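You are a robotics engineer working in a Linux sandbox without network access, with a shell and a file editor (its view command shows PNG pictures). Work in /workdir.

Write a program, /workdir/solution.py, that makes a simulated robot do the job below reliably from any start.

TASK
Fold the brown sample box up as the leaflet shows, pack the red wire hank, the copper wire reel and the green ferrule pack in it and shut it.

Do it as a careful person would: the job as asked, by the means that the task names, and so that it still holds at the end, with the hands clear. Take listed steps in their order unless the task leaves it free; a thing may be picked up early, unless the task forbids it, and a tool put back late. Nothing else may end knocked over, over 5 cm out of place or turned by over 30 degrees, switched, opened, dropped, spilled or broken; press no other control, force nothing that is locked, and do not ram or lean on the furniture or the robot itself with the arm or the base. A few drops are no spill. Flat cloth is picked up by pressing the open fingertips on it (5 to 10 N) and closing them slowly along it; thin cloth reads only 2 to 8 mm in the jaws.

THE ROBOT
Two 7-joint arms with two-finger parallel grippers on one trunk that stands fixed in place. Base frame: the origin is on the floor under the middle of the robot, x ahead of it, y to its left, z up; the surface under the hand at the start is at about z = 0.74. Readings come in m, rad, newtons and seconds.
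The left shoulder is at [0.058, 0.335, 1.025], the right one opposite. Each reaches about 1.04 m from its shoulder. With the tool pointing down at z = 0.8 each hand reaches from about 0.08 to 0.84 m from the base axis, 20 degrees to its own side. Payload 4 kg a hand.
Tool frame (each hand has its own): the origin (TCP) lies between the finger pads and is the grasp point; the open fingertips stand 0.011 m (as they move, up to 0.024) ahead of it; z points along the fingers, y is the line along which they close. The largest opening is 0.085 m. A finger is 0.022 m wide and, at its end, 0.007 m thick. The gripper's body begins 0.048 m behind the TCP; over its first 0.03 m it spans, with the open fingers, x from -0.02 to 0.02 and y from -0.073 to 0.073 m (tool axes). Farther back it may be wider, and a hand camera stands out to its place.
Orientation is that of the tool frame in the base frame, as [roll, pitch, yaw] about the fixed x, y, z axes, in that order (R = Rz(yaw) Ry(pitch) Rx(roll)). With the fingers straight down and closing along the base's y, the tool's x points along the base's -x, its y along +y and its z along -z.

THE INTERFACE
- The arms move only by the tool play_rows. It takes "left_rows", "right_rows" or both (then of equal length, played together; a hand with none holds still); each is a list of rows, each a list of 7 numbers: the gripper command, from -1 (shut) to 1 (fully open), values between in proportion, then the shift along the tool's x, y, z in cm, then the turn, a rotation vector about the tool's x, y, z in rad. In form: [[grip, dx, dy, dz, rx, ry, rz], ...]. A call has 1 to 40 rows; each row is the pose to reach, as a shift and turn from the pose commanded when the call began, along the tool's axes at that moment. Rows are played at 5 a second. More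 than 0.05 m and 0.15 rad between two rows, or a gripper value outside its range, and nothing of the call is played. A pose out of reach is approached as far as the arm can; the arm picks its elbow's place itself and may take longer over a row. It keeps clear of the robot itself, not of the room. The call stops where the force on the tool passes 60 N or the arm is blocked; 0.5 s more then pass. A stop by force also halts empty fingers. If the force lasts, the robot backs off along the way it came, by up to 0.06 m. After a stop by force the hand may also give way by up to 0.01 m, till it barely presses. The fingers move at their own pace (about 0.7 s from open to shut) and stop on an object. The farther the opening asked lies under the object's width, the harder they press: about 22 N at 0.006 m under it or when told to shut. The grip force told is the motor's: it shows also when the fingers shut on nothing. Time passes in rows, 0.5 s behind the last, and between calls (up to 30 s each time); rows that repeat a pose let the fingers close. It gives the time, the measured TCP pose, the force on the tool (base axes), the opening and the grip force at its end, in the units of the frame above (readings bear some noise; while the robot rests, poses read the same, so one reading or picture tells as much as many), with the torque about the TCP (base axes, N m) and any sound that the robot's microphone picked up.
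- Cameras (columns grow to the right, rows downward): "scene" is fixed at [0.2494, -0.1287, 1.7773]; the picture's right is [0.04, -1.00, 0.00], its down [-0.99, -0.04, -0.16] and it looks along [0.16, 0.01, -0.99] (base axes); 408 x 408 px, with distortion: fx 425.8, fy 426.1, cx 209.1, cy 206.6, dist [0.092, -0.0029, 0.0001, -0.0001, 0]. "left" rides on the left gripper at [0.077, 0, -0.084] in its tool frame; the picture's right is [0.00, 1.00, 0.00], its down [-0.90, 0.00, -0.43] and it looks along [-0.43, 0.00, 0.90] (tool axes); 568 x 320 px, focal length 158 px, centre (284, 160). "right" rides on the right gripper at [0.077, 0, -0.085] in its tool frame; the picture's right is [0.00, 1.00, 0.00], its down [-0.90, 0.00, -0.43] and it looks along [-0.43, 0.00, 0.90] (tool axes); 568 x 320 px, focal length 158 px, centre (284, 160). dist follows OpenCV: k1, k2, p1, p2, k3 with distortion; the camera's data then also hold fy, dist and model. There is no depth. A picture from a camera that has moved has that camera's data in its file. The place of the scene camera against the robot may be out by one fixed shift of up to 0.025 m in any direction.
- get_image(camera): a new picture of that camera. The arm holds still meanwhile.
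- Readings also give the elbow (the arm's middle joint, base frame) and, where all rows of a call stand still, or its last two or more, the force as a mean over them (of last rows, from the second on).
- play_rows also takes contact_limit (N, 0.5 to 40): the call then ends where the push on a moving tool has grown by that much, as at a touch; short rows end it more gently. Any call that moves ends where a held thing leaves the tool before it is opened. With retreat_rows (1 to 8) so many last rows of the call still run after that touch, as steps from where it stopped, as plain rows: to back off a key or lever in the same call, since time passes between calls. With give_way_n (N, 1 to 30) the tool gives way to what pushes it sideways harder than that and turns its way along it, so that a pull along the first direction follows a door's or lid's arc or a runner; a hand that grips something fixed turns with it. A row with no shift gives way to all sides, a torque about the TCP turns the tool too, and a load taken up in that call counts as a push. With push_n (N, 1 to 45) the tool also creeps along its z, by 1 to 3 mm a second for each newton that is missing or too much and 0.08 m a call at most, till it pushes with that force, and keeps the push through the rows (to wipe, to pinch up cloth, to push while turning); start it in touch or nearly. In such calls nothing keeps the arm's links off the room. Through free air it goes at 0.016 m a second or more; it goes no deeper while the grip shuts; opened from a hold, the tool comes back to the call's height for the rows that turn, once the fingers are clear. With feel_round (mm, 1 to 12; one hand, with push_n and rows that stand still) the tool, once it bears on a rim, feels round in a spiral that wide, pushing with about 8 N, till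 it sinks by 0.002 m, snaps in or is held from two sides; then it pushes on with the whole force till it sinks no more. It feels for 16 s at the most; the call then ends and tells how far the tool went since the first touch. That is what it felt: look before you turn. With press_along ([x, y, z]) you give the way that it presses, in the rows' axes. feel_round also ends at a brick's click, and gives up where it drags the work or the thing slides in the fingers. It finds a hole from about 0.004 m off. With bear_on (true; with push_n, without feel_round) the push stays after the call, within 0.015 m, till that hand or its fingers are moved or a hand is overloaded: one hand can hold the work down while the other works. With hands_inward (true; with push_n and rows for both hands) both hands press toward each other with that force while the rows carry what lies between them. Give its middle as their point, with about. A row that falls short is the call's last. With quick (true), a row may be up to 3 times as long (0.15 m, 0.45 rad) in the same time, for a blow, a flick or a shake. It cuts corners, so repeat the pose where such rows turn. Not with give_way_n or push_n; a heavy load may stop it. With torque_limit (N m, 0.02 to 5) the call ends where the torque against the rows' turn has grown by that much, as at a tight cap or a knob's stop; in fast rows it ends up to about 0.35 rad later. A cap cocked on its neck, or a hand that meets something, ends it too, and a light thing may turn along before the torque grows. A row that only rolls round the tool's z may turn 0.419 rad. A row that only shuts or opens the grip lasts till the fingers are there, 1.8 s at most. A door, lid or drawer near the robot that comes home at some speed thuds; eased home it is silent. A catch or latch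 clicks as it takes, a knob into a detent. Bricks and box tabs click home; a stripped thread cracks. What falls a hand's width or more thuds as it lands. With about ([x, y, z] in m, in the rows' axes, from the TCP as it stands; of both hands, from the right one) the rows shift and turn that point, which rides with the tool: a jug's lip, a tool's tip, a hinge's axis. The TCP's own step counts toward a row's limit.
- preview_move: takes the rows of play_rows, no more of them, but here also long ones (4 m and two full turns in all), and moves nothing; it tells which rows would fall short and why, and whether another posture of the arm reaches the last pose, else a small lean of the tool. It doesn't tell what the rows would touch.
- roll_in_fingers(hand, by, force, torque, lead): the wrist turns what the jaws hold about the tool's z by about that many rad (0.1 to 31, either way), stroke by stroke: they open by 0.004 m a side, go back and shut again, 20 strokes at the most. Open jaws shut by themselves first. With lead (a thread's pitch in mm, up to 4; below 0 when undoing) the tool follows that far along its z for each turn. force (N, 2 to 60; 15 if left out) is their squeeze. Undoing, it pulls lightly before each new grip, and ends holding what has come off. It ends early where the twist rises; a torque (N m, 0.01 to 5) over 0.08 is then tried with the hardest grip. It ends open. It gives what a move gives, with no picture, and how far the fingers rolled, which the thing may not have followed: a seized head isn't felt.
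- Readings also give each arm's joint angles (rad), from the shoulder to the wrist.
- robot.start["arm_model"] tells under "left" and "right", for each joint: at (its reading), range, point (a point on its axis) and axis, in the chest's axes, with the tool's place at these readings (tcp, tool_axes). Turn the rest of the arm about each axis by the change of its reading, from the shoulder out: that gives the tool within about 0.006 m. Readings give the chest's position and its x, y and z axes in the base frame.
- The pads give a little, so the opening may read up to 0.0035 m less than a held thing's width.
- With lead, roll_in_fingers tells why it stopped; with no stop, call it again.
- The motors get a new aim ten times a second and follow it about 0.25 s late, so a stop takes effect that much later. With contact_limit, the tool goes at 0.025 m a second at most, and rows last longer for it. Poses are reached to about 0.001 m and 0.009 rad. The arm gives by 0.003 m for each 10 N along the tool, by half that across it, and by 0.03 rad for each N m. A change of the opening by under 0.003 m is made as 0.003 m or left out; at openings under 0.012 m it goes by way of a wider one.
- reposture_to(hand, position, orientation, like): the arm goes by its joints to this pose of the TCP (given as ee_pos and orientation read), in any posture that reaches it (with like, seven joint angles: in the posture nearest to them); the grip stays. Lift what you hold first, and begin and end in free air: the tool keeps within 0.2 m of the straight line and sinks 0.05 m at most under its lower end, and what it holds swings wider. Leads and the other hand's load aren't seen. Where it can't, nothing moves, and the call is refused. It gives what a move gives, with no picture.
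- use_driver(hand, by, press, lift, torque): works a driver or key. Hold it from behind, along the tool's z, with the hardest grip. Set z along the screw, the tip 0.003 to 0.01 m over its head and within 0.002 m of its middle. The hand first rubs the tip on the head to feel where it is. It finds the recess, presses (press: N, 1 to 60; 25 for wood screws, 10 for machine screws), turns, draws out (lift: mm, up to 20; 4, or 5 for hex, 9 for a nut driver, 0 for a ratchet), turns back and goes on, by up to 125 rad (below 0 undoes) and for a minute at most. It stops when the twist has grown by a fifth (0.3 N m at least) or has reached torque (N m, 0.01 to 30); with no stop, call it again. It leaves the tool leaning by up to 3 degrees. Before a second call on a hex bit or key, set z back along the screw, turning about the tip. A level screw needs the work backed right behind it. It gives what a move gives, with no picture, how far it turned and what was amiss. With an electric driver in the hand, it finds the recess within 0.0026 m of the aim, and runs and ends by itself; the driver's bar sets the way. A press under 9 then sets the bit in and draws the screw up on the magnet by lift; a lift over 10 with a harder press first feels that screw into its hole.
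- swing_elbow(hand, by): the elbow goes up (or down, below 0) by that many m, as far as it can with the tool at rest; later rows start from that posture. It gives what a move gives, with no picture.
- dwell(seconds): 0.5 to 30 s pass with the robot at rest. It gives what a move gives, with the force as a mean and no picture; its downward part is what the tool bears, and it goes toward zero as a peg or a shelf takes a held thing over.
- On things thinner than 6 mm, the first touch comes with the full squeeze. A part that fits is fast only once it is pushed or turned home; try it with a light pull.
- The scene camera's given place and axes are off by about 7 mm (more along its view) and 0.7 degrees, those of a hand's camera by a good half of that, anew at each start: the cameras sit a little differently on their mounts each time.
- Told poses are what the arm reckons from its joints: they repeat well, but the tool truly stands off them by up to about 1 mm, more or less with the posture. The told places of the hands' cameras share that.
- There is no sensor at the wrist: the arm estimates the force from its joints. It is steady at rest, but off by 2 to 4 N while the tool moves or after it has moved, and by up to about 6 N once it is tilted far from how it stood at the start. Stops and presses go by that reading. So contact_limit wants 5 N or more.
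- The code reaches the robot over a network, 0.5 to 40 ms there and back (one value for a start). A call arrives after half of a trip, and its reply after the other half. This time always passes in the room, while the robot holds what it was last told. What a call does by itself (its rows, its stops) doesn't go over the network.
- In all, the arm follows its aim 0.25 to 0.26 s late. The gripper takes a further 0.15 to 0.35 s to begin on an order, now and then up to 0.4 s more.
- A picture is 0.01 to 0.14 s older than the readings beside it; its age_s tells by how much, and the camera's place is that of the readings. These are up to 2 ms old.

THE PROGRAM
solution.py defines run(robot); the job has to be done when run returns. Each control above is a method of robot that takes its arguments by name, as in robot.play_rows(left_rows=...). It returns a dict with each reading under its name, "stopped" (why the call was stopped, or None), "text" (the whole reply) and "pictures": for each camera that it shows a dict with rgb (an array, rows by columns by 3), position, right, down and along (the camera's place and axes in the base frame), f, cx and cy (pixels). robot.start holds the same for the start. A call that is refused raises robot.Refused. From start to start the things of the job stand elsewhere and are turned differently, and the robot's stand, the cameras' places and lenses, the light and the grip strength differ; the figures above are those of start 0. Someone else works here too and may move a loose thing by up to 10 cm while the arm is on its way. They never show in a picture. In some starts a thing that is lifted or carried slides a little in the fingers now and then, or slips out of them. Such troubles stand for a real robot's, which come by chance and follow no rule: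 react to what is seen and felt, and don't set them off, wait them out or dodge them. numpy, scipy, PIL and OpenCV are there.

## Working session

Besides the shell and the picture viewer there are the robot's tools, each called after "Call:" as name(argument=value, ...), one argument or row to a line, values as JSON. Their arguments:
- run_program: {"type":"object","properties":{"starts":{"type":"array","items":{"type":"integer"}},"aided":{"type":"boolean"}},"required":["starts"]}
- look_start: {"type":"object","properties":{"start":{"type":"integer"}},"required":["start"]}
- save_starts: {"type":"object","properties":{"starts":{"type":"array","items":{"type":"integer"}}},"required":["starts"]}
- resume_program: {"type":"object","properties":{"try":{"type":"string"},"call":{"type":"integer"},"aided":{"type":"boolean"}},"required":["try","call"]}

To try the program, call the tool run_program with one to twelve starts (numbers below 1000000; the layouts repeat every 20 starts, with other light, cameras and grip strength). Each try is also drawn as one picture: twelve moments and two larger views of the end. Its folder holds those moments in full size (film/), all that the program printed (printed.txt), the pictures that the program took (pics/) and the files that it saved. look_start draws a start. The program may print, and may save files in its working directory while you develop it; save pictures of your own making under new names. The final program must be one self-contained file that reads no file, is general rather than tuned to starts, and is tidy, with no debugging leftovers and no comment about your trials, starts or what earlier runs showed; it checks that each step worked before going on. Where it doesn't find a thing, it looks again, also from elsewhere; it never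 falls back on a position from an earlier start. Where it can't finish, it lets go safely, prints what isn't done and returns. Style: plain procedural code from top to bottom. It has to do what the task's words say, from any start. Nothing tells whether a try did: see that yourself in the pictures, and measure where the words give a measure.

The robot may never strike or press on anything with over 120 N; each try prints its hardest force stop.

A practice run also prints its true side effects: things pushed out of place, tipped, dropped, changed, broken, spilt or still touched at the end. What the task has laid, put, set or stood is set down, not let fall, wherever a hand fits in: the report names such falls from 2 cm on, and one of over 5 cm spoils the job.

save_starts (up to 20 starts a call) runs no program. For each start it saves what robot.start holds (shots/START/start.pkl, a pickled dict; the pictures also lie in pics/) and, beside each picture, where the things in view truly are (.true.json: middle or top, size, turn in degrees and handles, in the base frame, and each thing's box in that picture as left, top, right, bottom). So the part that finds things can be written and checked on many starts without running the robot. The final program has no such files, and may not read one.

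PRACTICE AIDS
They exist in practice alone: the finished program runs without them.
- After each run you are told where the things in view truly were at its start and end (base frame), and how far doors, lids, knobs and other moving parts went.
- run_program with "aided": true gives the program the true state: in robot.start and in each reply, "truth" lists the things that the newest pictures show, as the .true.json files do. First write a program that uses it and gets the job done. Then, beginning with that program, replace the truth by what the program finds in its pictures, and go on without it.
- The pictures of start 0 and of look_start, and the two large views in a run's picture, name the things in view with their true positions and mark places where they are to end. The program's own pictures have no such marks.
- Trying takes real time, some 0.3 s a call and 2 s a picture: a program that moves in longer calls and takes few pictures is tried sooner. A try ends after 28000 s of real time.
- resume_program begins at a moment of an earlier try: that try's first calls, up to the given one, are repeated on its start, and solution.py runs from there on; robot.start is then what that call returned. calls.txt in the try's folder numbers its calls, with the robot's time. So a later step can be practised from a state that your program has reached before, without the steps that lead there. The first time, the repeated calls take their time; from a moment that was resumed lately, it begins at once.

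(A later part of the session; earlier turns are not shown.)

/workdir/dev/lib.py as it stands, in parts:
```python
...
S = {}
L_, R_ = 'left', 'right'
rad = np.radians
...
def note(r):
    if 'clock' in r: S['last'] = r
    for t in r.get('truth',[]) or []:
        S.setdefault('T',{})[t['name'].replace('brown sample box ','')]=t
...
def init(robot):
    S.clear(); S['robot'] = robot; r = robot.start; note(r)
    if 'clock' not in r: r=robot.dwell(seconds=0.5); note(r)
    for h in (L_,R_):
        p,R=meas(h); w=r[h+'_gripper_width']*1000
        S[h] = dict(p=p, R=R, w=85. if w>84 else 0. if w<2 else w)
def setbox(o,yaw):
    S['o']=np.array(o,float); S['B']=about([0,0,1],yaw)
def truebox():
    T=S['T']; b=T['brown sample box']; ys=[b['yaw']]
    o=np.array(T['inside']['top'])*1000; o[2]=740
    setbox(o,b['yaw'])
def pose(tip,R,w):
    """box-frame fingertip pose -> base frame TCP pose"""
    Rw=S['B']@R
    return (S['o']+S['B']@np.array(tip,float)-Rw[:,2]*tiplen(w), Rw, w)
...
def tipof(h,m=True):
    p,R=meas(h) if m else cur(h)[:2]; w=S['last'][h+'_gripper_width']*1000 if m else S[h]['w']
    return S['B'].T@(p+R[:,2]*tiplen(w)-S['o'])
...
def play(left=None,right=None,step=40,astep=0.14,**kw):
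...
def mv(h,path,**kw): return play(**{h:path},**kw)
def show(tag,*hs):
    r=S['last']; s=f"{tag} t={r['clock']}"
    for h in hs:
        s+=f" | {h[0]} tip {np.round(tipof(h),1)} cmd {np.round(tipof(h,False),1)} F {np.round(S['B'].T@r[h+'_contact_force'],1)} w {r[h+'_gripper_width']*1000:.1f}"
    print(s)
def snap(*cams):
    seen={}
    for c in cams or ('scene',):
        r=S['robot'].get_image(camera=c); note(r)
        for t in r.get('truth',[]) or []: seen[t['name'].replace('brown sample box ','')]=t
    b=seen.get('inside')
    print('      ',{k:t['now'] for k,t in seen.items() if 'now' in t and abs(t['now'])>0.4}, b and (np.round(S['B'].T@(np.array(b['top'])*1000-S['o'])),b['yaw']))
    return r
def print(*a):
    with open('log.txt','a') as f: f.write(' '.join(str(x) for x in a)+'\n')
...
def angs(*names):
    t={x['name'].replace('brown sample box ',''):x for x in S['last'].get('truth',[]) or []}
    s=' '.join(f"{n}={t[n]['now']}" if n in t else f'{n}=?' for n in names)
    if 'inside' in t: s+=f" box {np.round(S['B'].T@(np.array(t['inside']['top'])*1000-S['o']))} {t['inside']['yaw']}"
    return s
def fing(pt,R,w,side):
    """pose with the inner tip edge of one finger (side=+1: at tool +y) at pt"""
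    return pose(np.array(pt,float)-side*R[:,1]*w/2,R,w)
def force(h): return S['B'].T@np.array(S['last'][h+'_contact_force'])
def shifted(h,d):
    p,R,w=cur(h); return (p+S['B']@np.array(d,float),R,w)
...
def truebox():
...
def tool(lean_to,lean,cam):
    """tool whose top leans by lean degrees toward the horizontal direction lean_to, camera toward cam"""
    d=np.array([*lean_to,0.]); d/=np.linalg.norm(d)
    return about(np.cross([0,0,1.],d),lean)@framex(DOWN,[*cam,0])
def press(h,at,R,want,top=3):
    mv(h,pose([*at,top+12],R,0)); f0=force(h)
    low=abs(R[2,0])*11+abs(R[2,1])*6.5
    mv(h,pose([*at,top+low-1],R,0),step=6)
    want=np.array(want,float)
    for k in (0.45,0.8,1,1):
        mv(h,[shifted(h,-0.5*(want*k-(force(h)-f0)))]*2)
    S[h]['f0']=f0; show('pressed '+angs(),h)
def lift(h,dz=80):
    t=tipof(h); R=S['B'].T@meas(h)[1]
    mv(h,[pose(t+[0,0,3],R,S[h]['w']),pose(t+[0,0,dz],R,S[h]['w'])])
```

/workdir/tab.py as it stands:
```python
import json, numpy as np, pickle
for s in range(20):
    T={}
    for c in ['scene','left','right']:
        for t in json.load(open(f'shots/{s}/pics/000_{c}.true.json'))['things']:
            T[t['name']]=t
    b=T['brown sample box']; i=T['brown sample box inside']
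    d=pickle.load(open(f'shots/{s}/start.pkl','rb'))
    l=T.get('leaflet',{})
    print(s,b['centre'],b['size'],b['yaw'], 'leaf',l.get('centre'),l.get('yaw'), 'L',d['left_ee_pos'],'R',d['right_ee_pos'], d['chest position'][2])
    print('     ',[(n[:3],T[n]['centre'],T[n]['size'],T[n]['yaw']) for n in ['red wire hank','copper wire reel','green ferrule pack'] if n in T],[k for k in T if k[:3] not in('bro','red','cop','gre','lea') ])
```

View /workdir/v.png

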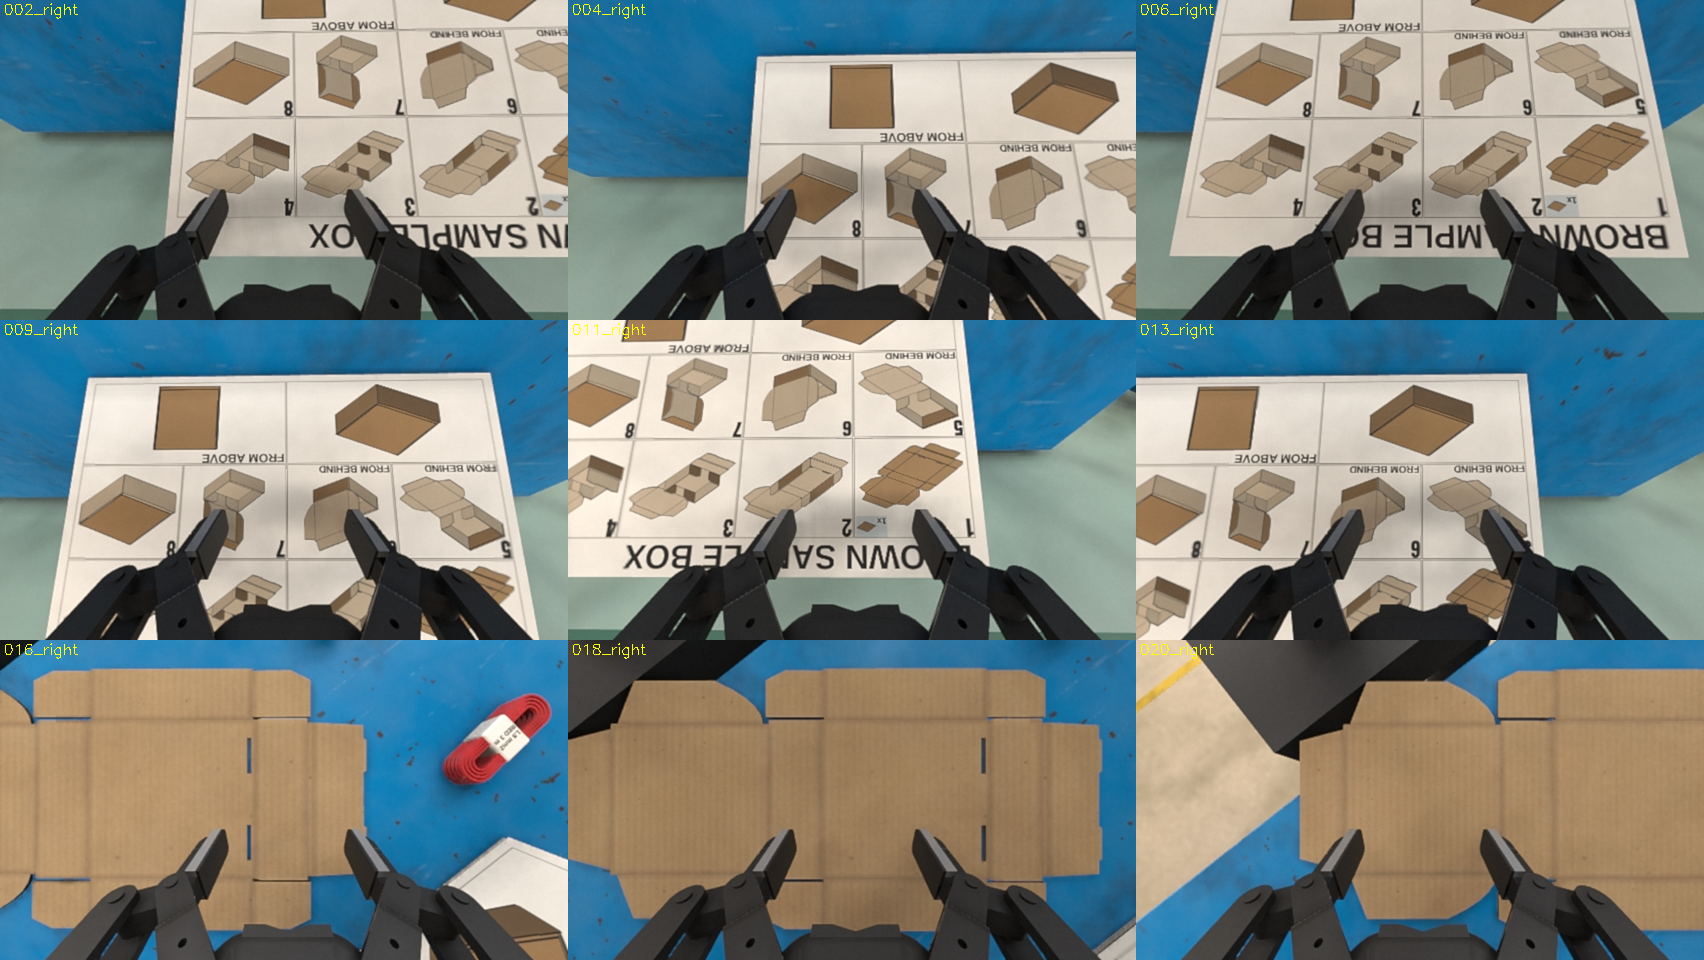

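```bash
cd /workdir; cat runs/013_start2/calls.txt | head -20; python3 tab.py | head -30; cat > dev/e3.py <<'E'
def yawof(): return np.degrees(np.arctan2(S['B'][1,0],S['B'][0,0]))%360
def drag(to,yaw):
    at={L_:(0,-115),R_:(0,100)}
    R={L_:tool((0,-1),10,(0,-1)),R_:tool((0,1),10,(0,1))}
    both=lambda z:{h:pose([*at[h],z[h] if isinstance(z,dict) else z],R[h],0) for h in at}
    y0=yawof(); o0=S['o'].copy()
    play(**both(120)); play(**both(12)); f0={h:force(h)[2] for h in at}
    z={h:1. for h in at}
    for i in range(3):
        play(**{h:[p]*2 for h,p in both(z).items()},step=6)
        z={h:z[h]-0.4*(12-(force(h)[2]-f0[h])) for h in at}
    show('drag',L_,R_)
    path={h:[] for h in at}
    n=int(max(np.linalg.norm(o0[:2]-to)/10,abs(yaw-y0)/3))+1
    for t in np.linspace(0,1,n+1)[1:]:
        setbox(o0+(np.array([*to,740])-o0)*t,y0+(yaw-y0)*t)
        for h,p in both(z).items(): path[h].append(p)
    play(**path); show('dragged '+angs(),L_,R_); play(**both(10),step=6); play(**both(120))
def crease(h,H,n,L,cam,name,tops,W=60,push=10,holder=None):
    H=np.array([*H,0.]); n=np.array([*n,0.]); up=np.array([0,0,1.])
    Rr=tool(n[:2],4,cam); sd=np.sign(Rr[:,1]@n)
    F=lambda r,z,w=W: fing(H+n*r+up*z,Rr,w,sd)
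    hh,at,Rh=holder
    play(**{hh:pose([*at,90],Rh,0),h:F(L+7,90)}); mv(h,F(L+7,8))
    mv(h,F(L+7,-5),step=2,contact_limit=6)
    z=(tipof(h)+sd*Rr[:,1]*W/2)[2]-1.5; print('z',z)
    press(hh,at,Rh,(0,0,33))
    mv(h,F(L,z))
    play(**{hh:[shifted(hh,n*k) for k in (2,4,5)],h:[F(L-push*k/3,z) for k in (1,2,3)]}); show('push '+angs(),h,hh)
    def arc(a0,a,r): return [F(r*np.cos(rad(b)),z*max(0,1-b/20)+2*min(1,b/10)+r*np.sin(rad(b))) for b in np.linspace(a0,a,int(abs(a-a0)/4)+2)[1:]]
    mv(h,arc(0,60,L-push)); show('a60 '+angs(name),h)
    mv(h,arc(60,20,L-push)[1::2]); mv(h,[F(L+7,20),F(L+7,3)],step=6); show('out '+angs(name),h)
    def arc2(b):
        t=rad(b); r=L-2
        if b<86: return F(r*np.cos(t)+1.5*np.sin(t),1.5+r*np.sin(t)-1.5*np.cos(t)-14)
        r=L-15
        return F(r*np.cos(t)+1.5*np.sin(t),1.5+r*np.sin(t)-1.5*np.cos(t))
    mv(h,[arc2(b) for b in range(30,91,6)]); 
    a0=90
    for top,wait in tops:
        mv(h,[arc2(b) for b in np.linspace(a0,top,8)[1:]]); show(f'top{top} '+angs(name),h)
        if wait: note(S['robot'].dwell(seconds=wait)); show(f'  waited '+angs(name),h)
        mv(h,[arc2(b) for b in np.linspace(top,50,12)[1:]]); show(f'  rest '+angs(name),h)
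        mv(h,[arc2(b) for b in np.linspace(50,90,5)[1:]])
    mv(h,[F(L*0.6,L-15),F(L*0.6,110)]); lift(hh); show('end '+angs(name),h)
def run(robot):
    init(robot); truebox()
    drag(np.array([430,-60]),180); snap('scene'); truebox()
    hold=(L_,(0,-35),tool((0,-1),30,(0,-1)))
    crease(R_,(81.5,25),(1,0),53.2,(0,1),'right side',[(135,0),(135,10),(150,0),(165,0),(175,0),(185,0)],holder=hold)
    snap('scene','right'); note(robot.dwell(seconds=30)); print(angs('right side'))
E
cat dev/lib.py dev/e3.py > solution.py
```

```text
1 3.2 s play_rows
2 4.3 s play_rows
3 5.2 s play_rows
4 6.8 s play_rows
5 8.5 s play_rows
6 8.5 s get_image
7 13.2 s play_rows
8 17.4 s play_rows
9 18.6 s play_rows
10 20.7 s play_rows
11 21.6 s play_rows
12 22.6 s play_rows
13 23.5 s play_rows
14 24.4 s play_rows
15 25.4 s play_rows
16 26.3 s play_rows
17 27.1 s play_rows
18 28.2 s play_rows
19 29.3 s play_rows
20 30.5 s play_rows
0 [0.432, -0.197, 0.741] [0.163, 0.173, 0.003] 142.0 leaf [0.77, -0.162, 0.873] -90.0 L [0.5079, 0.1939, 0.9969] R [0.4989, -0.3353, 0.9969] 1.025
      [('red', [0.586, 0.092, 0.749], [0.103, 0.039, 0.018], -84.0), ('cop', [0.373, 0.048, 0.75], [0.052, 0.052, 0.02], -59.0), ('gre', [0.354, 0.144, 0.75], [0.06, 0.04, 0.02], 111.0)] []
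1 [0.432, -0.232, 0.741] [0.163, 0.173, 0.003] -154.0 leaf None None L [0.5354, 0.0931, 0.9748] R [0.5022, -0.3569, 1.005] 1.0248
      [('red', [0.536, 0.187, 0.749], [0.103, 0.039, 0.018], -108.0), ('cop', [0.385, 0.072, 0.75], [0.052, 0.052, 0.02], 21.0), ('gre', [0.582, 0.018, 0.75], [0.06, 0.04, 0.02], 175.0)] []
2 [0.397, -0.123, 0.741] [0.163, 0.173, 0.003] 167.0 leaf [0.767, -0.045, 0.873] -90.0 L [0.462, 0.2858, 1.0419] R [0.4509, -0.0904, 1.065] 1.0247
      [('red', [0.341, 0.248, 0.749], [0.103, 0.039, 0.018], -125.0), ('cop', [0.562, 0.245, 0.75], [0.052, 0.052, 0.02], -82.0), ('gre', [0.432, 0.335, 0.75], [0.06, 0.04, 0.02], 104.0)] []
3 [0.509, -0.19, 0.741] [0.163, 0.173, 0.003] 179.0 leaf None None L [0.5238, 0.1449, 0.984] R [0.4721, -0.2698, 1.0107] 1.0249
      [('red', [0.525, 0.155, 0.749], [0.103, 0.039, 0.018], -123.0), ('cop', [0.319, -0.114, 0.75], [0.052, 0.052, 0.02], -10.0), ('gre', [0.376, 0.202, 0.75], [0.06, 0.04, 0.02], -142.0)] []
4 [0.45, -0.236, 0.741] [0.163, 0.173, 0.003] 176.0 leaf None None L [0.5213, 0.1527, 1.0319] R [0.476, -0.2624, 1.0247] 1.0248
      [('red', [0.601, 0.062, 0.749], [0.103, 0.039, 0.018], 7.0), ('cop', [0.476, 0.065, 0.75], [0.052, 0.052, 0.02], 85.0), ('gre', [0.355, 0.107, 0.75], [0.06, 0.04, 0.02], 133.0)] []
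5 [0.535, -0.186, 0.741] [0.163, 0.173, 0.003] 149.0 leaf None None L [0.4456, 0.1136, 1.0741] R [0.4768, -0.2607, 1.0038] 1.0248
      [('red', [0.616, 0.131, 0.749], [0.103, 0.039, 0.018], -68.0), ('cop', [0.328, 0.193, 0.75], [0.052, 0.052, 0.02], 59.0), ('gre', [0.366, -0.049, 0.75], [0.06, 0.04, 0.02], -63.0)] []
6 [0.389, -0.13, 0.741] [0.163, 0.173, 0.003] 166.0 leaf [0.721, -0.267, 0.873] -76.0 L [0.4897, 0.2361, 1.0494] R [0.5162, -0.1703, 0.9837] 1.0247
      [('red', [0.436, 0.182, 0.749], [0.103, 0.039, 0.018], 72.0), ('cop', [0.633, 0.008, 0.75], [0.052, 0.052, 0.02], 76.0), ('gre', [0.314, 0.123, 0.75], [0.06, 0.04, 0.02], 12.0)] []
7 [0.479, -0.018, 0.741] [0.163, 0.173, 0.003] 171.0 leaf None None L [0.4423, 0.3157, 1.0631] R [0.4577, -0.0445, 0.9963] 1.0246
      [('red', [0.74, 0.173, 0.749], [0.103, 0.039, 0.018], 18.0), ('cop', [0.456, 0.356, 0.75], [0.052, 0.052, 0.02], -61.0), ('gre', [0.437, 0.241, 0.75], [0.06, 0.04, 0.02], 76.0)] []
8 [0.485, -0.161, 0.741] [0.163, 0.173, 0.003] -171.0 leaf [0.759, -0.126, 0.873] -76.0 L [0.4387, 0.1375, 1.0608] R [0.4899, -0.2356, 1.0043] 1.0248
      [('red', [0.555, 0.08, 0.749], [0.103, 0.039, 0.018], 102.0), ('cop', [0.572, 0.196, 0.75], [0.052, 0.052, 0.02], 42.0), ('gre', [0.439, 0.112, 0.75], [0.06, 0.04, 0.02], -161.0)] []
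9 [0.425, -0.169, 0.741] [0.163, 0.173, 0.003] -158.0 leaf None None L [0.4464, 0.1099, 1.0666] R [0.5038, -0.2038, 1.0256] 1.0249
      [('red', [0.664, 0.032, 0.749], [0.103, 0.039, 0.018], -90.0), ('cop', [0.51, 0.098, 0.75], [0.052, 0.052, 0.02], 94.0), ('gre', [0.389, 0.187, 0.75], [0.06, 0.04, 0.02], 75.0)] []
10 [0.491, -0.127, 0.741] [0.163, 0.173, 0.003] 171.0 leaf [0.759, -0.175, 0.873] -89.0 L [0.5139, 0.1757, 0.9867] R [0.5083, -0.1909, 1.0403] 1.0248
      [('red', [0.448, 0.239, 0.749], [0.103, 0.039, 0.018], -142.0), ('cop', [0.295, 0.158, 0.75], [0.052, 0.052, 0.02], 99.0), ('gre', [0.304, 0.043, 0.75], [0.06, 0.04, 0.02], -4.0)] []
11 [0.389, -0.127, 0.741] [0.163, 0.173, 0.003] -178.0 leaf [0.734, -0.162, 0.873] -101.0 L [0.4743, 0.265, 1.0079] R [0.5345, -0.095, 0.9788] 1.0247
      [('red', [0.449, 0.201, 0.749], [0.103, 0.039, 0.018], -89.0), ('cop', [0.38, 0.17, 0.75], [0.052, 0.052, 0.02], -171.0), ('gre', [0.297, 0.209, 0.75], [0.06, 0.04, 0.02], -152.0)] []
12 [0.476, -0.235, 0.741] [0.163, 0.173, 0.003] -157.0 leaf [0.795, -0.22, 0.873] -87.0 L [0.513, 0.1802, 0.9863] R [0.4876, -0.2414, 1.0716] 1.0248
      [('red', [0.7, 0.108, 0.749], [0.103, 0.039, 0.018], 35.0), ('cop', [0.603, -0.029, 0.75], [0.052, 0.052, 0.02], -113.0), ('gre', [0.488, 0.129, 0.75], [0.06, 0.04, 0.02], 180.0)] []
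13 [0.379, -0.164, 0.741] [0.163, 0.173, 0.003] 175.0 leaf [0.767, -0.302, 0.873] -78.0 L [0.5177, 0.1657, 1.0188] R [0.4932, -0.2282, 0.9794] 1.0247
      [('red', [0.638, 0.117, 0.749], [0.103, 0.039, 0.018], 32.0), ('cop', [0.512, 0.056, 0.75], [0.052, 0.052, 0.02], 87.0), ('gre', [0.472, 0.15, 0.75], [0.06, 0.04, 0.02], 172.0)] []
14 [0.335, -0.176, 0.741] [0.163, 0.173, 0.003] -167.0 leaf [0.71, -0.23, 0.873] -88.0 L [0.5149, 0.1739, 1.0015] R [0.4977, -0.2178, 1.0493] 1.0248
      [('red', [0.447, 0.138, 0.749], [0.103, 0.039, 0.018], -151.0), ('cop', [0.295, 0.139, 0.75], [0.052, 0.052, 0.02], -45.0), ('gre', [0.566, 0.162, 0.75], [0.06, 0.04, 0.02], -160.0)] []
```

Call:
run_program(
  starts=[2],
  aided=true,
)

```text
start 2: the program ran to its end; ended at 120 s after 49 calls; force stops 0; side effects: none; picture: runs/014_start2/film.png
truly, at the start (base frame, m): brown sample box middle [0.397, -0.123, 0.741], turned 167.0 degrees; red wire hank middle [0.341, 0.248, 0.749], turned -125.0 degrees; brown sample box inside top [0.396, -0.125, 0.743], turned 167.0 degrees; copper wire reel middle [0.562, 0.245, 0.75], turned -82.0 degrees; green ferrule pack middle [0.432, 0.335, 0.75], turned 104.0 degrees; brown sample box left side middle [0.502, -0.147, 0.741], turned to -0.0 degrees (shut 90.0, open 0.0); brown sample box front wall middle [0.422, -0.013, 0.741], turned to -0.0 degrees (shut 90.0, open 0.0); brown sample box left front ear middle [0.527, -0.038, 0.741], turned to -0.0 degrees (shut 90.0, open 0.0); brown sample box wall top middle [0.428, 0.016, 0.741], turned to -0.0 degrees (shut 90.0, open 0.0); brown sample box inner wall middle [0.435, 0.045, 0.741], turned to -0.0 degrees (shut 90.0, open 0.0); brown sample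 box right side middle [0.291, -0.099, 0.741], turned to -0.0 degrees (shut 90.0, open 0.0); brown sample box back wall middle [0.371, -0.234, 0.741], turned to -0.0 degrees (shut 90.0, open 0.0); brown sample box right front ear middle [0.316, 0.011, 0.741], turned to -0.0 degrees (shut 90.0, open 0.0); brown sample box left back ear middle [0.477, -0.257, 0.741], turned to 0.0 degrees (shut 90.0, open 0.0); brown sample box right back ear middle [0.266, -0.209, 0.741], turned to 0.0 degrees (shut 90.0, open 0.0); leaflet middle [0.767, -0.045, 0.873], turned -90.0 degrees
truly, at the end (base frame, m): brown sample box middle [0.423, -0.07, 0.742], turned 177.0 degrees; red wire hank middle [0.341, 0.248, 0.749], turned -125.0 degrees; brown sample box inside top [0.422, -0.072, 0.743], turned 177.0 degrees; copper wire reel middle [0.562, 0.245, 0.75], turned -82.0 degrees; green ferrule pack middle [0.432, 0.335, 0.75], turned 104.0 degrees; brown sample box right side middle [0.341, -0.066, 0.768], turned to 89.2 degrees (shut 90.0, open 0.0); brown sample box front wall middle [0.428, 0.043, 0.742], turned to 0.0 degrees (shut 90.0, open 0.0); brown sample box right back ear middle [0.318, -0.172, 0.768], turned to -36.9 degrees (shut 90.0, open 0.0); brown sample box right front ear middle [0.329, 0.041, 0.768], turned to -36.9 degrees (shut 90.0, open 0.0); brown sample box wall top middle [0.43, 0.073, 0.742], turned to 1.1 degrees (shut 90.0, open 0.0); brown sample box left side middle [0.531, -0.076, 0.742], turned to 0.1 degrees (shut 90.0, open 0.0); brown sample box inner wall middle [0.431, 0.102, 0.742], turned to -0.0 degrees (shut 90.0, open 0.0); brown sample box left front ear middle [0.536, 0.037, 0.742], turned to 0.0 degrees (shut 90.0, open 0.0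); brown sample box back wall middle [0.417, -0.184, 0.742], turned to -0.0 degrees (shut 90.0, open 0.0); brown sample box left back ear middle [0.525, -0.188, 0.742], turned to 0.1 degrees (shut 90.0, open 0.0); brown sample box right lid wing middle [0.314, -0.29, 0.742], turned to 0.1 degrees (shut 90.0, open 0.0)
truly, parts that move: brown sample box left side turns from 90 (shut) to 0 (open) degrees: -0 at the start, -0 to 0.1 on the way, 0.1 at the end; brown sample box front wall turns from 90 (shut) to 0 (open) degrees: -0 at the start, -0.1 to -0 on the way, 0 at the end; brown sample box left front ear turns from 90 (shut) to 0 (open) degrees: -0 at the start, -0 to -0 on the way, 0 at the end; brown sample box wall top turns from 90 (shut) to 0 (open) degrees: -0 at the start, -0 to 1.2 on the way, 1.1 at the end; brown sample box inner wall turns from 90 (shut) to 0 (open) degrees: -0 at the start, -0 to -0 on the way, -0 at the end; brown sample box right side turns from 90 (shut) to 0 (open) degrees: -0 at the start, -0 to 161.1 on the way, 89.2 at the end; brown sample box back wall turns from 90 (shut) to 0 (open) degrees: -0 at the start, -0 to 0.1 on the way, -0 at the end; brown sample box right front ear turns from 90 (shut) to 0 (open) degrees: -0 at the start, -77.6 to -0 on the way, -36.9 at the end
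```

```bash
cd /workdir; ./lg
```

```text
/workdir/runs/014_start2
box [ 396.2 -124.9] 167.12 6
drag t=13.6 | l tip [   0.6 -115.6    4.3] cmd [  -0.  -115.    -1.2] F [ 2.9 -1.6 10.7] w 0.0 | r tip [-0.5 99.4  3.9] cmd [ -0.  100.    0.8] F [ 2.5  0.2 11.9] w 0.0
dragged  box [ 7. 15.  3.] 176.0 t=15.7 | l tip [   0.1 -110.7    4.6] cmd [   0.  -115.    -1.2] F [1.2 4.7 9.2] w 0.0 | r tip [  0.4 100.2   4.2] cmd [ -0. 100.   1.] F [4.6 1.3 7.4] w 0.0
       {'wall top': 1.2} (array([ 7., 13.,  3.]), 176.0)
box [422.9 -72.9] 176.24 6
   TEXT ["stopped in row 7 (right hand): the force on the tool changed by as much as was asked; the commanded pose now lies on the row's line, as far along as t"]
z -1.3604417537253628
pressed  box [-0.  0.  3.] 176.0 t=28.0 | l tip [  0.1 -35.9   8.3] cmd [  2.1 -39.7  -8.7] F [ 2.4 -3.6 32.5] w 0.0
push  box [-0.  0.  3.] 176.0 t=29.9 | r tip [102.8  25.3   1.5] cmd [94.8 25.   0.7] F [13.3 -2.8  3.5] w 62.0 | l tip [  0.1 -35.9   8.3] cmd [  7.1 -39.7  -8.7] F [-3.7  0.1 30.3] w 0.0
a60 right side=51.9 box [-1.  0.  3.] 177.0 t=33.7 | r tip [81.1 26.2 42.8] cmd [73.2 25.  41.5] F [13.4  1.8  6.3] w 62.0
out right side=22.2 box [-1.  0.  3.] 177.0 t=37.1 | r tip [112.2  25.    4.5] cmd [111.8  25.    5.1] F [ 2.1 -1.9 -0.5] w 60.4
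top135 right side=128.0 box [-1.  0.  3.] 177.0 t=41.8 | r tip [26.3 24.4 33.6] cmd [25.6 25.  31.7] F [ 4.4 -2.6  3.7] w 60.8
  rest right side=63.8 box [-1.  0.  3.] 177.0 t=44.6 | r tip [85.6 25.6 28. ] cmd [85.6 25.  27.8] F [ 1.7 -1.2 -0.4] w 60.4
top135 right side=128.1 box [-1.  0.  3.] 177.0 t=47.9 | r tip [26.5 24.6 33.2] cmd [25.6 25.  31.7] F [ 3.2 -1.1  3.4] w 60.8
  waited right side=128.8 box [-1.  0.  3.] 177.0 t=58.4 | r tip [26.2 24.7 33. ] cmd [25.6 25.  31.7] F [ 3.  -1.2  2.9] w 60.8
  rest right side=76.0 box [-1.  0.  3.] 177.0 t=61.1 | r tip [86.  24.9 27.4] cmd [85.6 25.  27.8] F [ 2.9 -1.4 -0.3] w 60.4
top150 right side=138.5 box [-1.  0.  3.] 177.0 t=64.4 | r tip [21.3 24.4 28.1] cmd [19.2 25.  24. ] F [5.3 0.5 9.8] w 61.6
  rest right side=78.2 box [-1.  0.  3.] 177.0 t=67.2 | r tip [86.6 25.1 28.3] cmd [85.6 25.  27.8] F [ 2.3 -2.  -0.4] w 60.4
top165 right side=144.6 box [-1.  0.  3.] 177.0 t=70.4 | r tip [18.9 24.5 24.1] cmd [15.1 25.  14.9] F [11.   0.5 22. ] w 62.8
  rest right side=80.9 box [-1.  0.  3.] 177.0 t=73.2 | r tip [86.6 25.6 27.4] cmd [85.6 25.  27.8] F [ 1.4 -2.1 -0.1] w 60.4
top175 right side=157.5 box [-1.  0.  3.] 177.0 t=77.0 | r tip [18.3 24.6 15.7] cmd [13.6 25.   8.4] F [ 9.5  0.  15.6] w 62.8
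  rest right side=86.1 box [-1.  0.  3.] 177.0 t=79.8 | r tip [85.4 25.2 28. ] cmd [85.6 25.  27.8] F [-0.2 -1.8 -0.2] w 60.4
top185 right side=161.1 box [-1.  0.  3.] 177.0 t=83.1 | r tip [20.9 24.7 11.2] cmd [13.4 25.   1.8] F [15.3  2.  22.4] w 64.4
  rest right side=89.2 box [-1.  0.  3.] 177.0 t=86.0 | r tip [85.8 25.4 28. ] cmd [85.6 25.  27.8] F [ 1.5 -2.6 -0.3] w 60.4
end right side=89.2 box [ 1. -1.  3.] 177.0 t=89.6 | r tip [ 82.8  25.6 111.7] cmd [ 83.5  25.  112.1] F [ 2.5 -1.1 -2. ] w 60.4
       {'right side': 89.2, 'right back ear': -36.9, 'right front ear': -36.9, 'wall top': 1.1} (array([ 1., -1.,  3.]), 177.0)
right side=89.2 box [ 1. -1.  3.] 177.0
```

```bash
cd /workdir; ./pv s=1.6 1:3
```

```text
/workdir/runs/014_start2 ['060_scene.png', '061_right.png']
```

View /workdir/v.png

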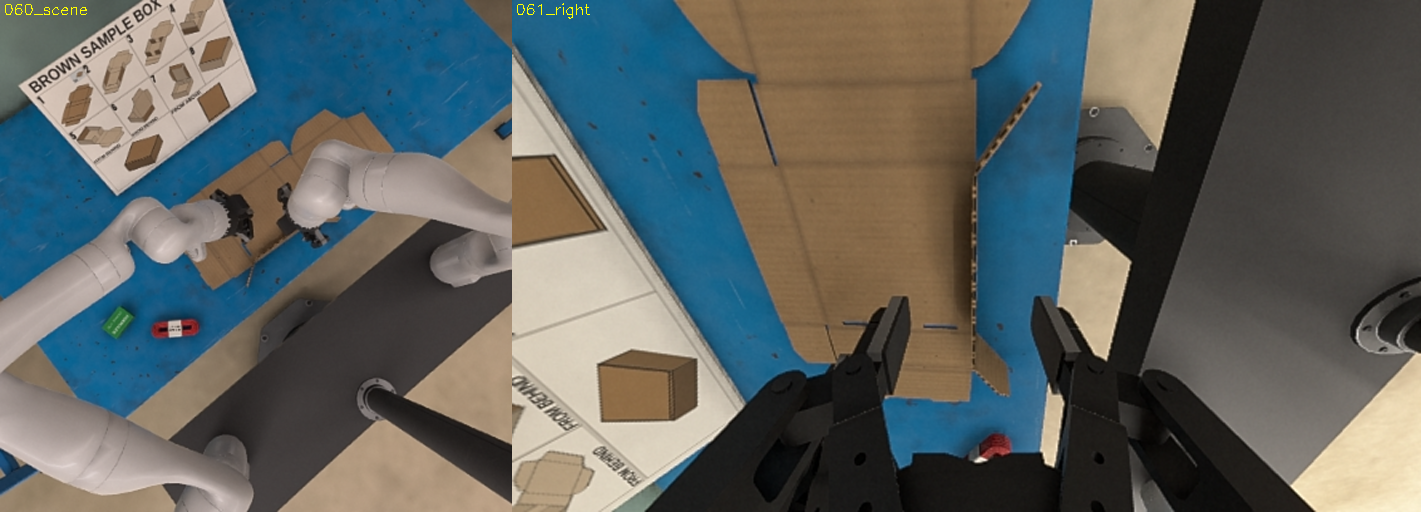

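```bash
cd /workdir; sed -n 1,14p runs/014_start2/calls.txt; python3 - <<'E'
s=open('dev/e3.py').read()
s=s.replace("if wait: note(S['robot'].dwell(seconds=wait)); show(f'  waited '+angs(name),h)","""w=wait
        while w>0: note(S['robot'].dwell(seconds=min(w,30))); w-=30""")
s=s.replace("show(f'top{top} '+angs(name),h)","t0=S['last']['clock']; a1=angs(name)")
s=s.replace("mv(h,[arc2(b) for b in np.linspace(top,50,12)[1:]]); show(f'  rest '+angs(name),h)","a2=angs(name); f=force(h); mv(h,[arc2(b) for b in np.linspace(top,40,12)[1:]]); print(top,wait,a1,a2,f.round(1),'rest',angs(name))")
s=s.replace("np.linspace(50,90,5)","np.linspace(40,90,5)")
s=s[:s.index('def run')]+'''def run(robot):
    init(robot); truebox()
    hold=(L_,(0,-35),tool((0,-1),30,(0,-1)))
    crease(R_,(81.5,25),(1,0),53.2,(0,1),'right side',[(132,0),(132,0),(132,3),(132,5),(132,10),(132,20),(132,40),(132,90)],holder=hold)
    truebox()
    crease(R_,(-81.5,25),(-1,0),53.2,(0,1),'left side',[(97,0),(97,10),(97,30),(97,90),(115,0),(115,30),(115,60)],holder=hold)
    snap('right'); note(robot.dwell(seconds=30)); print(angs('right side','left side'))
'''
open('dev/e4.py','w').write(s)
E
cat dev/lib.py dev/e4.py > solution.py
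```

```text
1 4.7 s play_rows
2 9.4 s play_rows
3 10.6 s play_rows
4 11.7 s play_rows
5 12.7 s play_rows
6 13.6 s play_rows
7 15.7 s play_rows
8 16.7 s play_rows
9 17.8 s play_rows
10 17.9 s get_image
11 19.4 s play_rows
12 20.5 s play_rows
13 22.4 s play_rows
14 23.4 s play_rows
```

Call:
resume_program(
  try="runs/014_start2",
  call=9,
  aided=true,
)

```text
start 2: the program ran to its end; ended at 586 s after 98 calls; force stops 0; side effects: none; picture: runs/015_start2/film.png
truly, at the start (base frame, m): brown sample box middle [0.397, -0.123, 0.741], turned 167.0 degrees; red wire hank middle [0.341, 0.248, 0.749], turned -125.0 degrees; brown sample box inside top [0.396, -0.125, 0.743], turned 167.0 degrees; copper wire reel middle [0.562, 0.245, 0.75], turned -82.0 degrees; green ferrule pack middle [0.432, 0.335, 0.75], turned 104.0 degrees; brown sample box left side middle [0.502, -0.147, 0.741], turned to -0.0 degrees (shut 90.0, open 0.0); brown sample box front wall middle [0.422, -0.013, 0.741], turned to -0.0 degrees (shut 90.0, open 0.0); brown sample box left front ear middle [0.527, -0.038, 0.741], turned to -0.0 degrees (shut 90.0, open 0.0); brown sample box wall top middle [0.428, 0.016, 0.741], turned to -0.0 degrees (shut 90.0, open 0.0); brown sample box inner wall middle [0.435, 0.045, 0.741], turned to -0.0 degrees (shut 90.0, open 0.0); brown sample box right side middle [0.291, -0.099, 0.741], turned to -0.0 degrees (shut 90.0, open 0.0); brown sample box back wall middle [0.371, -0.234, 0.741], turned to -0.0 degrees (shut 90.0, open 0.0); brown sample box right front ear middle [0.316, 0.011, 0.741], turned to -0.0 degrees (shut 90.0, open 0.0); brown sample box left back ear middle [0.477, -0.257, 0.741], turned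 to 0.0 degrees (shut 90.0, open 0.0); brown sample box right back ear middle [0.266, -0.209, 0.741], turned to 0.0 degrees (shut 90.0, open 0.0); leaflet middle [0.767, -0.045, 0.873], turned -90.0 degrees
truly, at the end (base frame, m): brown sample box middle [0.423, -0.072, 0.741], turned 176.0 degrees; red wire hank middle [0.341, 0.248, 0.749], turned -125.0 degrees; brown sample box inside top [0.422, -0.074, 0.743], turned 176.0 degrees; copper wire reel middle [0.562, 0.245, 0.75], turned -82.0 degrees; green ferrule pack middle [0.432, 0.335, 0.75], turned 104.0 degrees; brown sample box left side middle [0.515, -0.078, 0.766], turned to 64.2 degrees (shut 90.0, open 0.0); brown sample box front wall middle [0.43, 0.041, 0.742], turned to 0.1 degrees (shut 90.0, open 0.0); brown sample box right side middle [0.335, -0.066, 0.767], turned to 75.3 degrees (shut 90.0, open 0.0); brown sample box left back ear middle [0.508, -0.19, 0.765], turned to 0.1 degrees (shut 90.0, open 0.0); brown sample box right front ear middle [0.342, 0.046, 0.767], turned to 0.0 degrees (shut 90.0, open 0.0); brown sample box left front ear middle [0.523, 0.034, 0.765], turned to 0.0 degrees (shut 90.0, open 0.0); brown sample box wall top middle [0.432, 0.071, 0.742], turned to 0.7 degrees (shut 90.0, open 0.0); brown sample box inner wall middle [0.434, 0.1, 0.742], turned to -0.0 degrees (shut 90.0, open 0.0); brown sample box back wall middle [0.415, -0.185, 0.742], turned to 0.0 degrees (shut 90.0, open 0.0); brown sample box right back ear middle [0.327, -0.178, 0.767], turned to 0.1 degrees (shut 90.0, open 0.0); brown sample box left lid wing middle [0.505, -0.302, 0.742], turned to 0.0 degrees (shut 90.0, open 0.0)
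truly, parts that move: brown sample box left side turns from 90 (shut) to 0 (open) degrees: -0 at the start, -0 to 109.5 on the way, 64.2 at the end; brown sample box front wall turns from 90 (shut) to 0 (open) degrees: -0 at the start, -0.1 to 0.1 on the way, 0.1 at the end; brown sample box left front ear turns from 90 (shut) to 0 (open) degrees: -0 at the start, -0 to -0 on the way, 0 at the end; brown sample box wall top turns from 90 (shut) to 0 (open) degrees: -0 at the start, -0 to 1.2 on the way, 0.7 at the end; brown sample box inner wall turns from 90 (shut) to 0 (open) degrees: -0 at the start, -0 to -0 on the way, -0 at the end; brown sample box right side turns from 90 (shut) to 0 (open) degrees: -0 at the start, -0 to 127.5 on the way, 75.3 at the end; brown sample box back wall turns from 90 (shut) to 0 (open) degrees: -0 at the start, -0 to 0.1 on the way, 0 at the end; brown sample box right front ear turns from 90 (shut) to 0 (open) degrees: -0 at the start, -0 to -0 on the way, 0 at the end
```

```bash
cd /workdir; ./lg | sed 's/box \[[^]]*\] 17[0-9].0//g'
```

```text
/workdir/runs/015_start2
box [422.9 -72.9] 176.24 6
   TEXT ["stopped in row 7 (right hand): the force on the tool changed by as much as was asked; the commanded pose now lies on the row's line, as far along as t"]
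z -1.2656464819771234
pressed   t=28.1 | l tip [  0.5 -34.6   8.3] cmd [  2.8 -39.   -8.7] F [ 2.8 -2.7 32.1] w 0.0
push   t=30.0 | r tip [102.7  25.1   1.5] cmd [94.8 25.   0.8] F [13.5 -3.4  2.6] w 62.0 | l tip [  0.4 -34.5   8.3] cmd [  7.8 -39.   -8.7] F [-4.  -1.1 30.5] w 0.0
a60 right side=52.4  t=33.7 | r tip [80.4 26.2 43.1] cmd [73.2 25.  41.5] F [14.   1.4  7.7] w 62.4
out right side=22.4  t=37.2 | r tip [111.8  25.1   5.2] cmd [111.8  25.    5.1] F [ 2.3 -1.8 -0.1] w 60.4
132 0 right side=124.3  right side=124.3  [ 4.1 -1.5  3.8] rest right side=61.8 
132 0 right side=126.0  right side=126.0  [ 3.2 -1.7  3.4] rest right side=65.3 
132 3 right side=125.7  right side=126.1  [ 4.1 -0.7  3.1] rest right side=72.4 
132 5 right side=125.7  right side=125.8  [ 4.2 -0.3  2.8] rest right side=74.1 
132 10 right side=126.3  right side=126.6  [ 4.1 -0.6  3.6] rest right side=75.0 
132 20 right side=127.1  right side=127.1  [3.1 0.6 2.6] rest right side=75.3 
132 40 right side=127.3  right side=127.4  [ 4.2 -1.3  1.7] rest right side=75.5 
132 90 right side=127.3  right side=127.5  [ 5.1 -1.6  1.2] rest right side=75.6 
end right side=75.6  t=263.4 | r tip [ 83.6  25.4 111.8] cmd [ 83.5  25.  112.1] F [ 0.9  0.3 -0.6] w 60.4
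box [422.1 -72.7] 177.28 6
   TEXT ["stopped in row 7 (right hand): the force on the tool changed by as much as was asked; the commanded pose now lies on the row's line, as far along as t"]
z -1.9758186711983492
pressed   t=273.9 | l tip [ -0.1 -34.3   8.2] cmd [  3.3 -39.9  -9. ] F [ 1.5 -1.5 30.9] w 0.0
push   t=275.8 | r tip [-102.7   24.5    2.5] cmd [-94.8  25.    0.1] F [-12.6  -2.2  -1.4] w 62.0 | l tip [  0.2 -34.1   8.1] cmd [ -1.7 -39.9  -9. ] F [ 8.5 -4.4 34.2] w 0.0
a60 left side=56.1  t=279.5 | r tip [-79.1  25.   45.9] cmd [-73.2  25.   41.5] F [-6.8  0.5  4.5] w 62.0
out left side=22.4  t=283.0 | r tip [-110.9   24.4    4.9] cmd [-111.8   25.     5.1] F [1.4 0.3 0.1] w 60.4
97 0 left side=91.9  left side=91.9  [-2.6 -1.3  2.4] rest left side=46.8 
97 10 left side=93.6  left side=94.1  [-2.7 -1.4 -2.7] rest left side=54.5 
97 30 left side=93.5  left side=93.6  [-1.4 -1.5 -2.2] rest left side=54.5 
97 90 left side=93.4  left side=93.6  [-2.5 -0.1 -2.8] rest left side=54.5 
115 0 left side=109.2  left side=109.2  [-2.5 -1.6 -0.5] rest left side=58.1 
115 30 left side=108.7  left side=109.1  [-2.7 -1.4 -1.3] rest left side=64.0 
115 60 left side=109.4  left side=109.5  [-2.1 -0.9  0.1] rest left side=64.2 
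end left side=64.2  t=555.4 | r tip [-85.4  25.2 111.6] cmd [-83.5  25.  112.1] F [ 1.9 -1.  -0.5] w 60.4
       {'left side': 64.2, 'right side': 75.3, 'wall top': 0.7} (array([0., 1., 3.]), 176.0)
right side=75.3 left side=64.2 
```

```bash
cd /workdir; cat > dev/steps.py <<'E'
UP=np.array([0,0,1.])
def wait(t): note(S['robot'].dwell(seconds=t))
def mark(tag): print('=====',tag,'t',S['last']['clock'])
def yawof(): return np.degrees(np.arctan2(S['B'][1,0],S['B'][0,0]))%360
def drag(to,yaw):
    at={L_:(0,-115),R_:(0,100)}
    R={L_:tool((0,-1),10,(0,-1)),R_:tool((0,1),10,(0,1))}
    both=lambda z:{h:pose([*at[h],z[h] if isinstance(z,dict) else z],R[h],0) for h in at}
    y0=yawof(); o0=S['o'].copy()
    play(**both(120)); play(**both(12)); f0={h:force(h)[2] for h in at}
    z={h:1. for h in at}
    for i in range(3):
        play(**{h:[p]*2 for h,p in both(z).items()},step=6)
        z={h:z[h]-0.4*(12-(force(h)[2]-f0[h])) for h in at}
    path={h:[] for h in at}
    n=int(max(np.linalg.norm(o0[:2]-to)/10,abs(yaw-y0)/3))+1
    for t in np.linspace(0,1,n+1)[1:]:
        setbox(o0+(np.array([*to,740])-o0)*t,y0+(yaw-y0)*t)
        for h,p in both(z).items(): path[h].append(p)
    play(**path); show('dragged '+angs(),L_,R_); play(**both(10),step=6); play(**both(120))
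def edge_lift(h,H,n,L,cam,names,holder,W=60,push=10,top=60):
    H=np.array([*H,0.]); n=np.array([*n,0.])
    Rr=tool(n[:2],4,cam); sd=np.sign(Rr[:,1]@n)
    F=lambda r,z,w=W: fing(H+n*r+UP*z,Rr,w,sd)
    hh,at,Rh=holder
    play(**{hh:pose([*at,90],Rh,0),h:F(L+7,90)}); mv(h,F(L+7,8))
    mv(h,F(L+7,-5),step=2,contact_limit=6)
    z=(tipof(h)+sd*Rr[:,1]*W/2)[2]-1.5
    press(hh,at,Rh,(0,0,33))
    mv(h,F(L,z))
    play(**{hh:[shifted(hh,n*k) for k in (2,4,5)],h:[F(L-push*k/3,z) for k in (1,2,3)]}); show('push '+angs(*names),h)
    def arc(a0,a,r): return [F(r*np.cos(rad(b)),z*max(0,1-b/20)+2*min(1,b/10)+r*np.sin(rad(b))) for b in np.linspace(a0,a,int(abs(a-a0)/4)+2)[1:]]
    mv(h,arc(0,top,L-push)); show('top '+angs(*names),h)
    mv(h,arc(top,24,L-push)[1::2]); mv(h,[F(L+7,22),F(L+7,3)],step=6); print('out '+angs(*names))
    return F
def crease(h,H,n,L,cam,name,top,holder):
    F=edge_lift(h,H,n,L,cam,[name],holder)
    def arc2(b):
        t=rad(b); r=L-2
        if b<86: return F(r*np.cos(t)+1.5*np.sin(t),1.5+r*np.sin(t)-1.5*np.cos(t)-14)
        r=L-15
        return F(r*np.cos(t)+1.5*np.sin(t),1.5+r*np.sin(t)-1.5*np.cos(t))
    mv(h,[arc2(b) for b in np.linspace(30,top,16)]); wait(8); show('held '+angs(name),h)
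    mv(h,[arc2(b) for b in np.linspace(top,66,7)[1:]]+[F(L*0.5,110)]); lift(holder[0]); print('end '+angs(name))
def sides():
    hold=(L_,(0,-35),tool((0,-1),30,(0,-1)))
    for s,nm in ((1,'right side'),(-1,'left side')):
        crease(R_,(s*81.5,25),(s,0),53.2,(0,1),nm,138,hold); snap('right'); truebox()
def ears(e,top=156):
    """e=-1 front, +1 back"""
    h,hh=(L_,R_) if e<0 else (R_,L_)
    Rh=tool((0,-e),30,(0,-e)); R=tool((0,e),0,(0,e)); v0=-84.9 if e<0 else 81.5; Z=20
    at=(0,-e*35)
    for s in (1,-1):
        nm=('right' if s>0 else 'left'); names=(nm+' side',nm+(' front' if e<0 else ' back')+' ear')
        P=lambda a,b,z=Z: pose([s*(81.5-a),v0-e*b,z],R,0)
        def arc(th,r=44):
            t=rad(th); a=r*np.sin(t)-1.5*np.cos(t)-5; b=-r*np.cos(t)-1.5*np.sin(t)
            return P(a-6.5*np.clip(np.cos(t)*4,-1,1),b-11)
        if s>0:
            play(**{h:P(-32,-48,110),hh:pose([*at,110],Rh,0)}); press(hh,at,Rh,(0,0,15))
        else: mv(h,P(-32,-48,110))
        mv(h,P(-32,-48)); a0=0
        for a in (45,90,125,top):
            mv(h,[arc(t) for t in np.linspace(a0,a,5)[1:]]); show(f'ear{a} '+angs(*names),h); a0=a
        wait(8); print('held',angs(*names))
        mv(h,[arc(t) for t in np.linspace(top,75,8)[1:]]); p=tipof(h,False); mv(h,pose([p[0],p[1],110],R,0)); print('rest',angs(*names))
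    snap(h); lift(hh,110)
E
cat > dev/e5.py <<'E'
def run(robot):
    init(robot); truebox()
    drag(np.array([430,-50]),180); snap('scene'); truebox(); mark('dragged')
    sides(); mark('sides')
    ears(1); truebox(); mark('back ears')
    ears(-1); truebox(); mark('front ears'); snap('scene')
E
cat dev/lib.py dev/steps.py dev/e5.py > solution.py
cat > lg <<'E'
#!/bin/bash
d=$(ls -d /workdir/runs/* | tail -${1:-1} | head -1); echo $d; find $d -name log.txt | xargs cat | grep -v 'TEXT \["stopped in row .*as was asked' | sed 's/  */ /g'
for t in $(find $d -name log.txt | xargs grep '^=====' | awk '{print $NF}'); do grep " $t s " $d/calls.txt | tail -1; done
E
```

```text
(no output)
```

Call:
run_program(
  starts=[2],
  aided=true,
)

```text
start 2: the program ran to its end; ended at 177 s after 101 calls; force stops 0; side effects: none; picture: runs/016_start2/film.png
truly, at the start (base frame, m): brown sample box middle [0.397, -0.123, 0.741], turned 167.0 degrees; red wire hank middle [0.341, 0.248, 0.749], turned -125.0 degrees; brown sample box inside top [0.396, -0.125, 0.743], turned 167.0 degrees; copper wire reel middle [0.562, 0.245, 0.75], turned -82.0 degrees; green ferrule pack middle [0.432, 0.335, 0.75], turned 104.0 degrees; brown sample box left side middle [0.502, -0.147, 0.741], turned to -0.0 degrees (shut 90.0, open 0.0); brown sample box front wall middle [0.422, -0.013, 0.741], turned to -0.0 degrees (shut 90.0, open 0.0); brown sample box left front ear middle [0.527, -0.038, 0.741], turned to -0.0 degrees (shut 90.0, open 0.0); brown sample box wall top middle [0.428, 0.016, 0.741], turned to -0.0 degrees (shut 90.0, open 0.0); brown sample box inner wall middle [0.435, 0.045, 0.741], turned to -0.0 degrees (shut 90.0, open 0.0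); brown sample box right side middle [0.291, -0.099, 0.741], turned to -0.0 degrees (shut 90.0, open 0.0); brown sample box back wall middle [0.371, -0.234, 0.741], turned to -0.0 degrees (shut 90.0, open 0.0); brown sample box right front ear middle [0.316, 0.011, 0.741], turned to -0.0 degrees (shut 90.0, open 0.0); brown sample box left back ear middle [0.477, -0.257, 0.741], turned to 0.0 degrees (shut 90.0, open 0.0); brown sample box right back ear middle [0.266, -0.209, 0.741], turned to 0.0 degrees (shut 90.0, open 0.0); leaflet middle [0.767, -0.045, 0.873], turned -90.0 degrees
truly, at the end (base frame, m): brown sample box middle [0.424, -0.062, 0.741], turned 177.0 degrees; red wire hank middle [0.341, 0.248, 0.749], turned -125.0 degrees; brown sample box inside top [0.424, -0.064, 0.743], turned 177.0 degrees; copper wire reel middle [0.562, 0.245, 0.75], turned -82.0 degrees; green ferrule pack middle [0.432, 0.335, 0.75], turned 104.0 degrees; brown sample box left front ear middle [0.498, 0.036, 0.773], turned to 49.8 degrees (shut 90.0, open 0.0); brown sample box right back ear middle [0.357, -0.143, 0.777], turned to 88.0 degrees (shut 90.0, open 0.0); brown sample box left back ear middle [0.481, -0.149, 0.775], turned to 89.0 degrees (shut 90.0, open 0.0); brown sample box front wall middle [0.431, 0.051, 0.742], turned to 0.0 degrees (shut 90.0, open 0.0); brown sample box wall top middle [0.432, 0.081, 0.742], turned to 0.8 degrees (shut 90.0, open 0.0); brown sample box left side middle [0.514, -0.067, 0.767], turned to 73.1 degrees (shut 90.0, open 0.0); brown sample box inner wall middle [0.434, 0.11, 0.742], turned to -0.0 degrees (shut 90.0, open 0.0); brown sample box back wall middle [0.418, -0.175, 0.742], turned to 0.0 degrees (shut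 90.0, open 0.0); brown sample box right side middle [0.334, -0.057, 0.766], turned to 69.6 degrees (shut 90.0, open 0.0); brown sample box right front ear middle [0.34, 0.055, 0.766], turned to -0.0 degrees (shut 90.0, open 0.0); brown sample box lid middle [0.412, -0.283, 0.742], turned to -0.0 degrees (shut 90.0, open 0.0)
truly, parts that move: brown sample box left side turns from 90 (shut) to 0 (open) degrees: -0 at the start, -0 to 132.2 on the way, 73.1 at the end; brown sample box front wall turns from 90 (shut) to 0 (open) degrees: -0 at the start, -0.1 to 0.1 on the way, 0 at the end; brown sample box left front ear turns from 90 (shut) to 0 (open) degrees: -0 at the start, -0 to 86.8 on the way, 49.8 at the end; brown sample box wall top turns from 90 (shut) to 0 (open) degrees: -0 at the start, -0 to 1 on the way, 0.8 at the end; brown sample box inner wall turns from 90 (shut) to 0 (open) degrees: -0 at the start, -0 to -0 on the way, -0 at the end; brown sample box right side turns from 90 (shut) to 0 (open) degrees: -0 at the start, -0 to 132.2 on the way, 69.6 at the end; brown sample box back wall turns from 90 (shut) to 0 (open) degrees: -0 at the start, -0 to 0.1 on the way, 0 at the end; brown sample box right front ear turns from 90 (shut) to 0 (open) degrees: -0 at the start, -0 to -0 on the way, -0 at the end
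```

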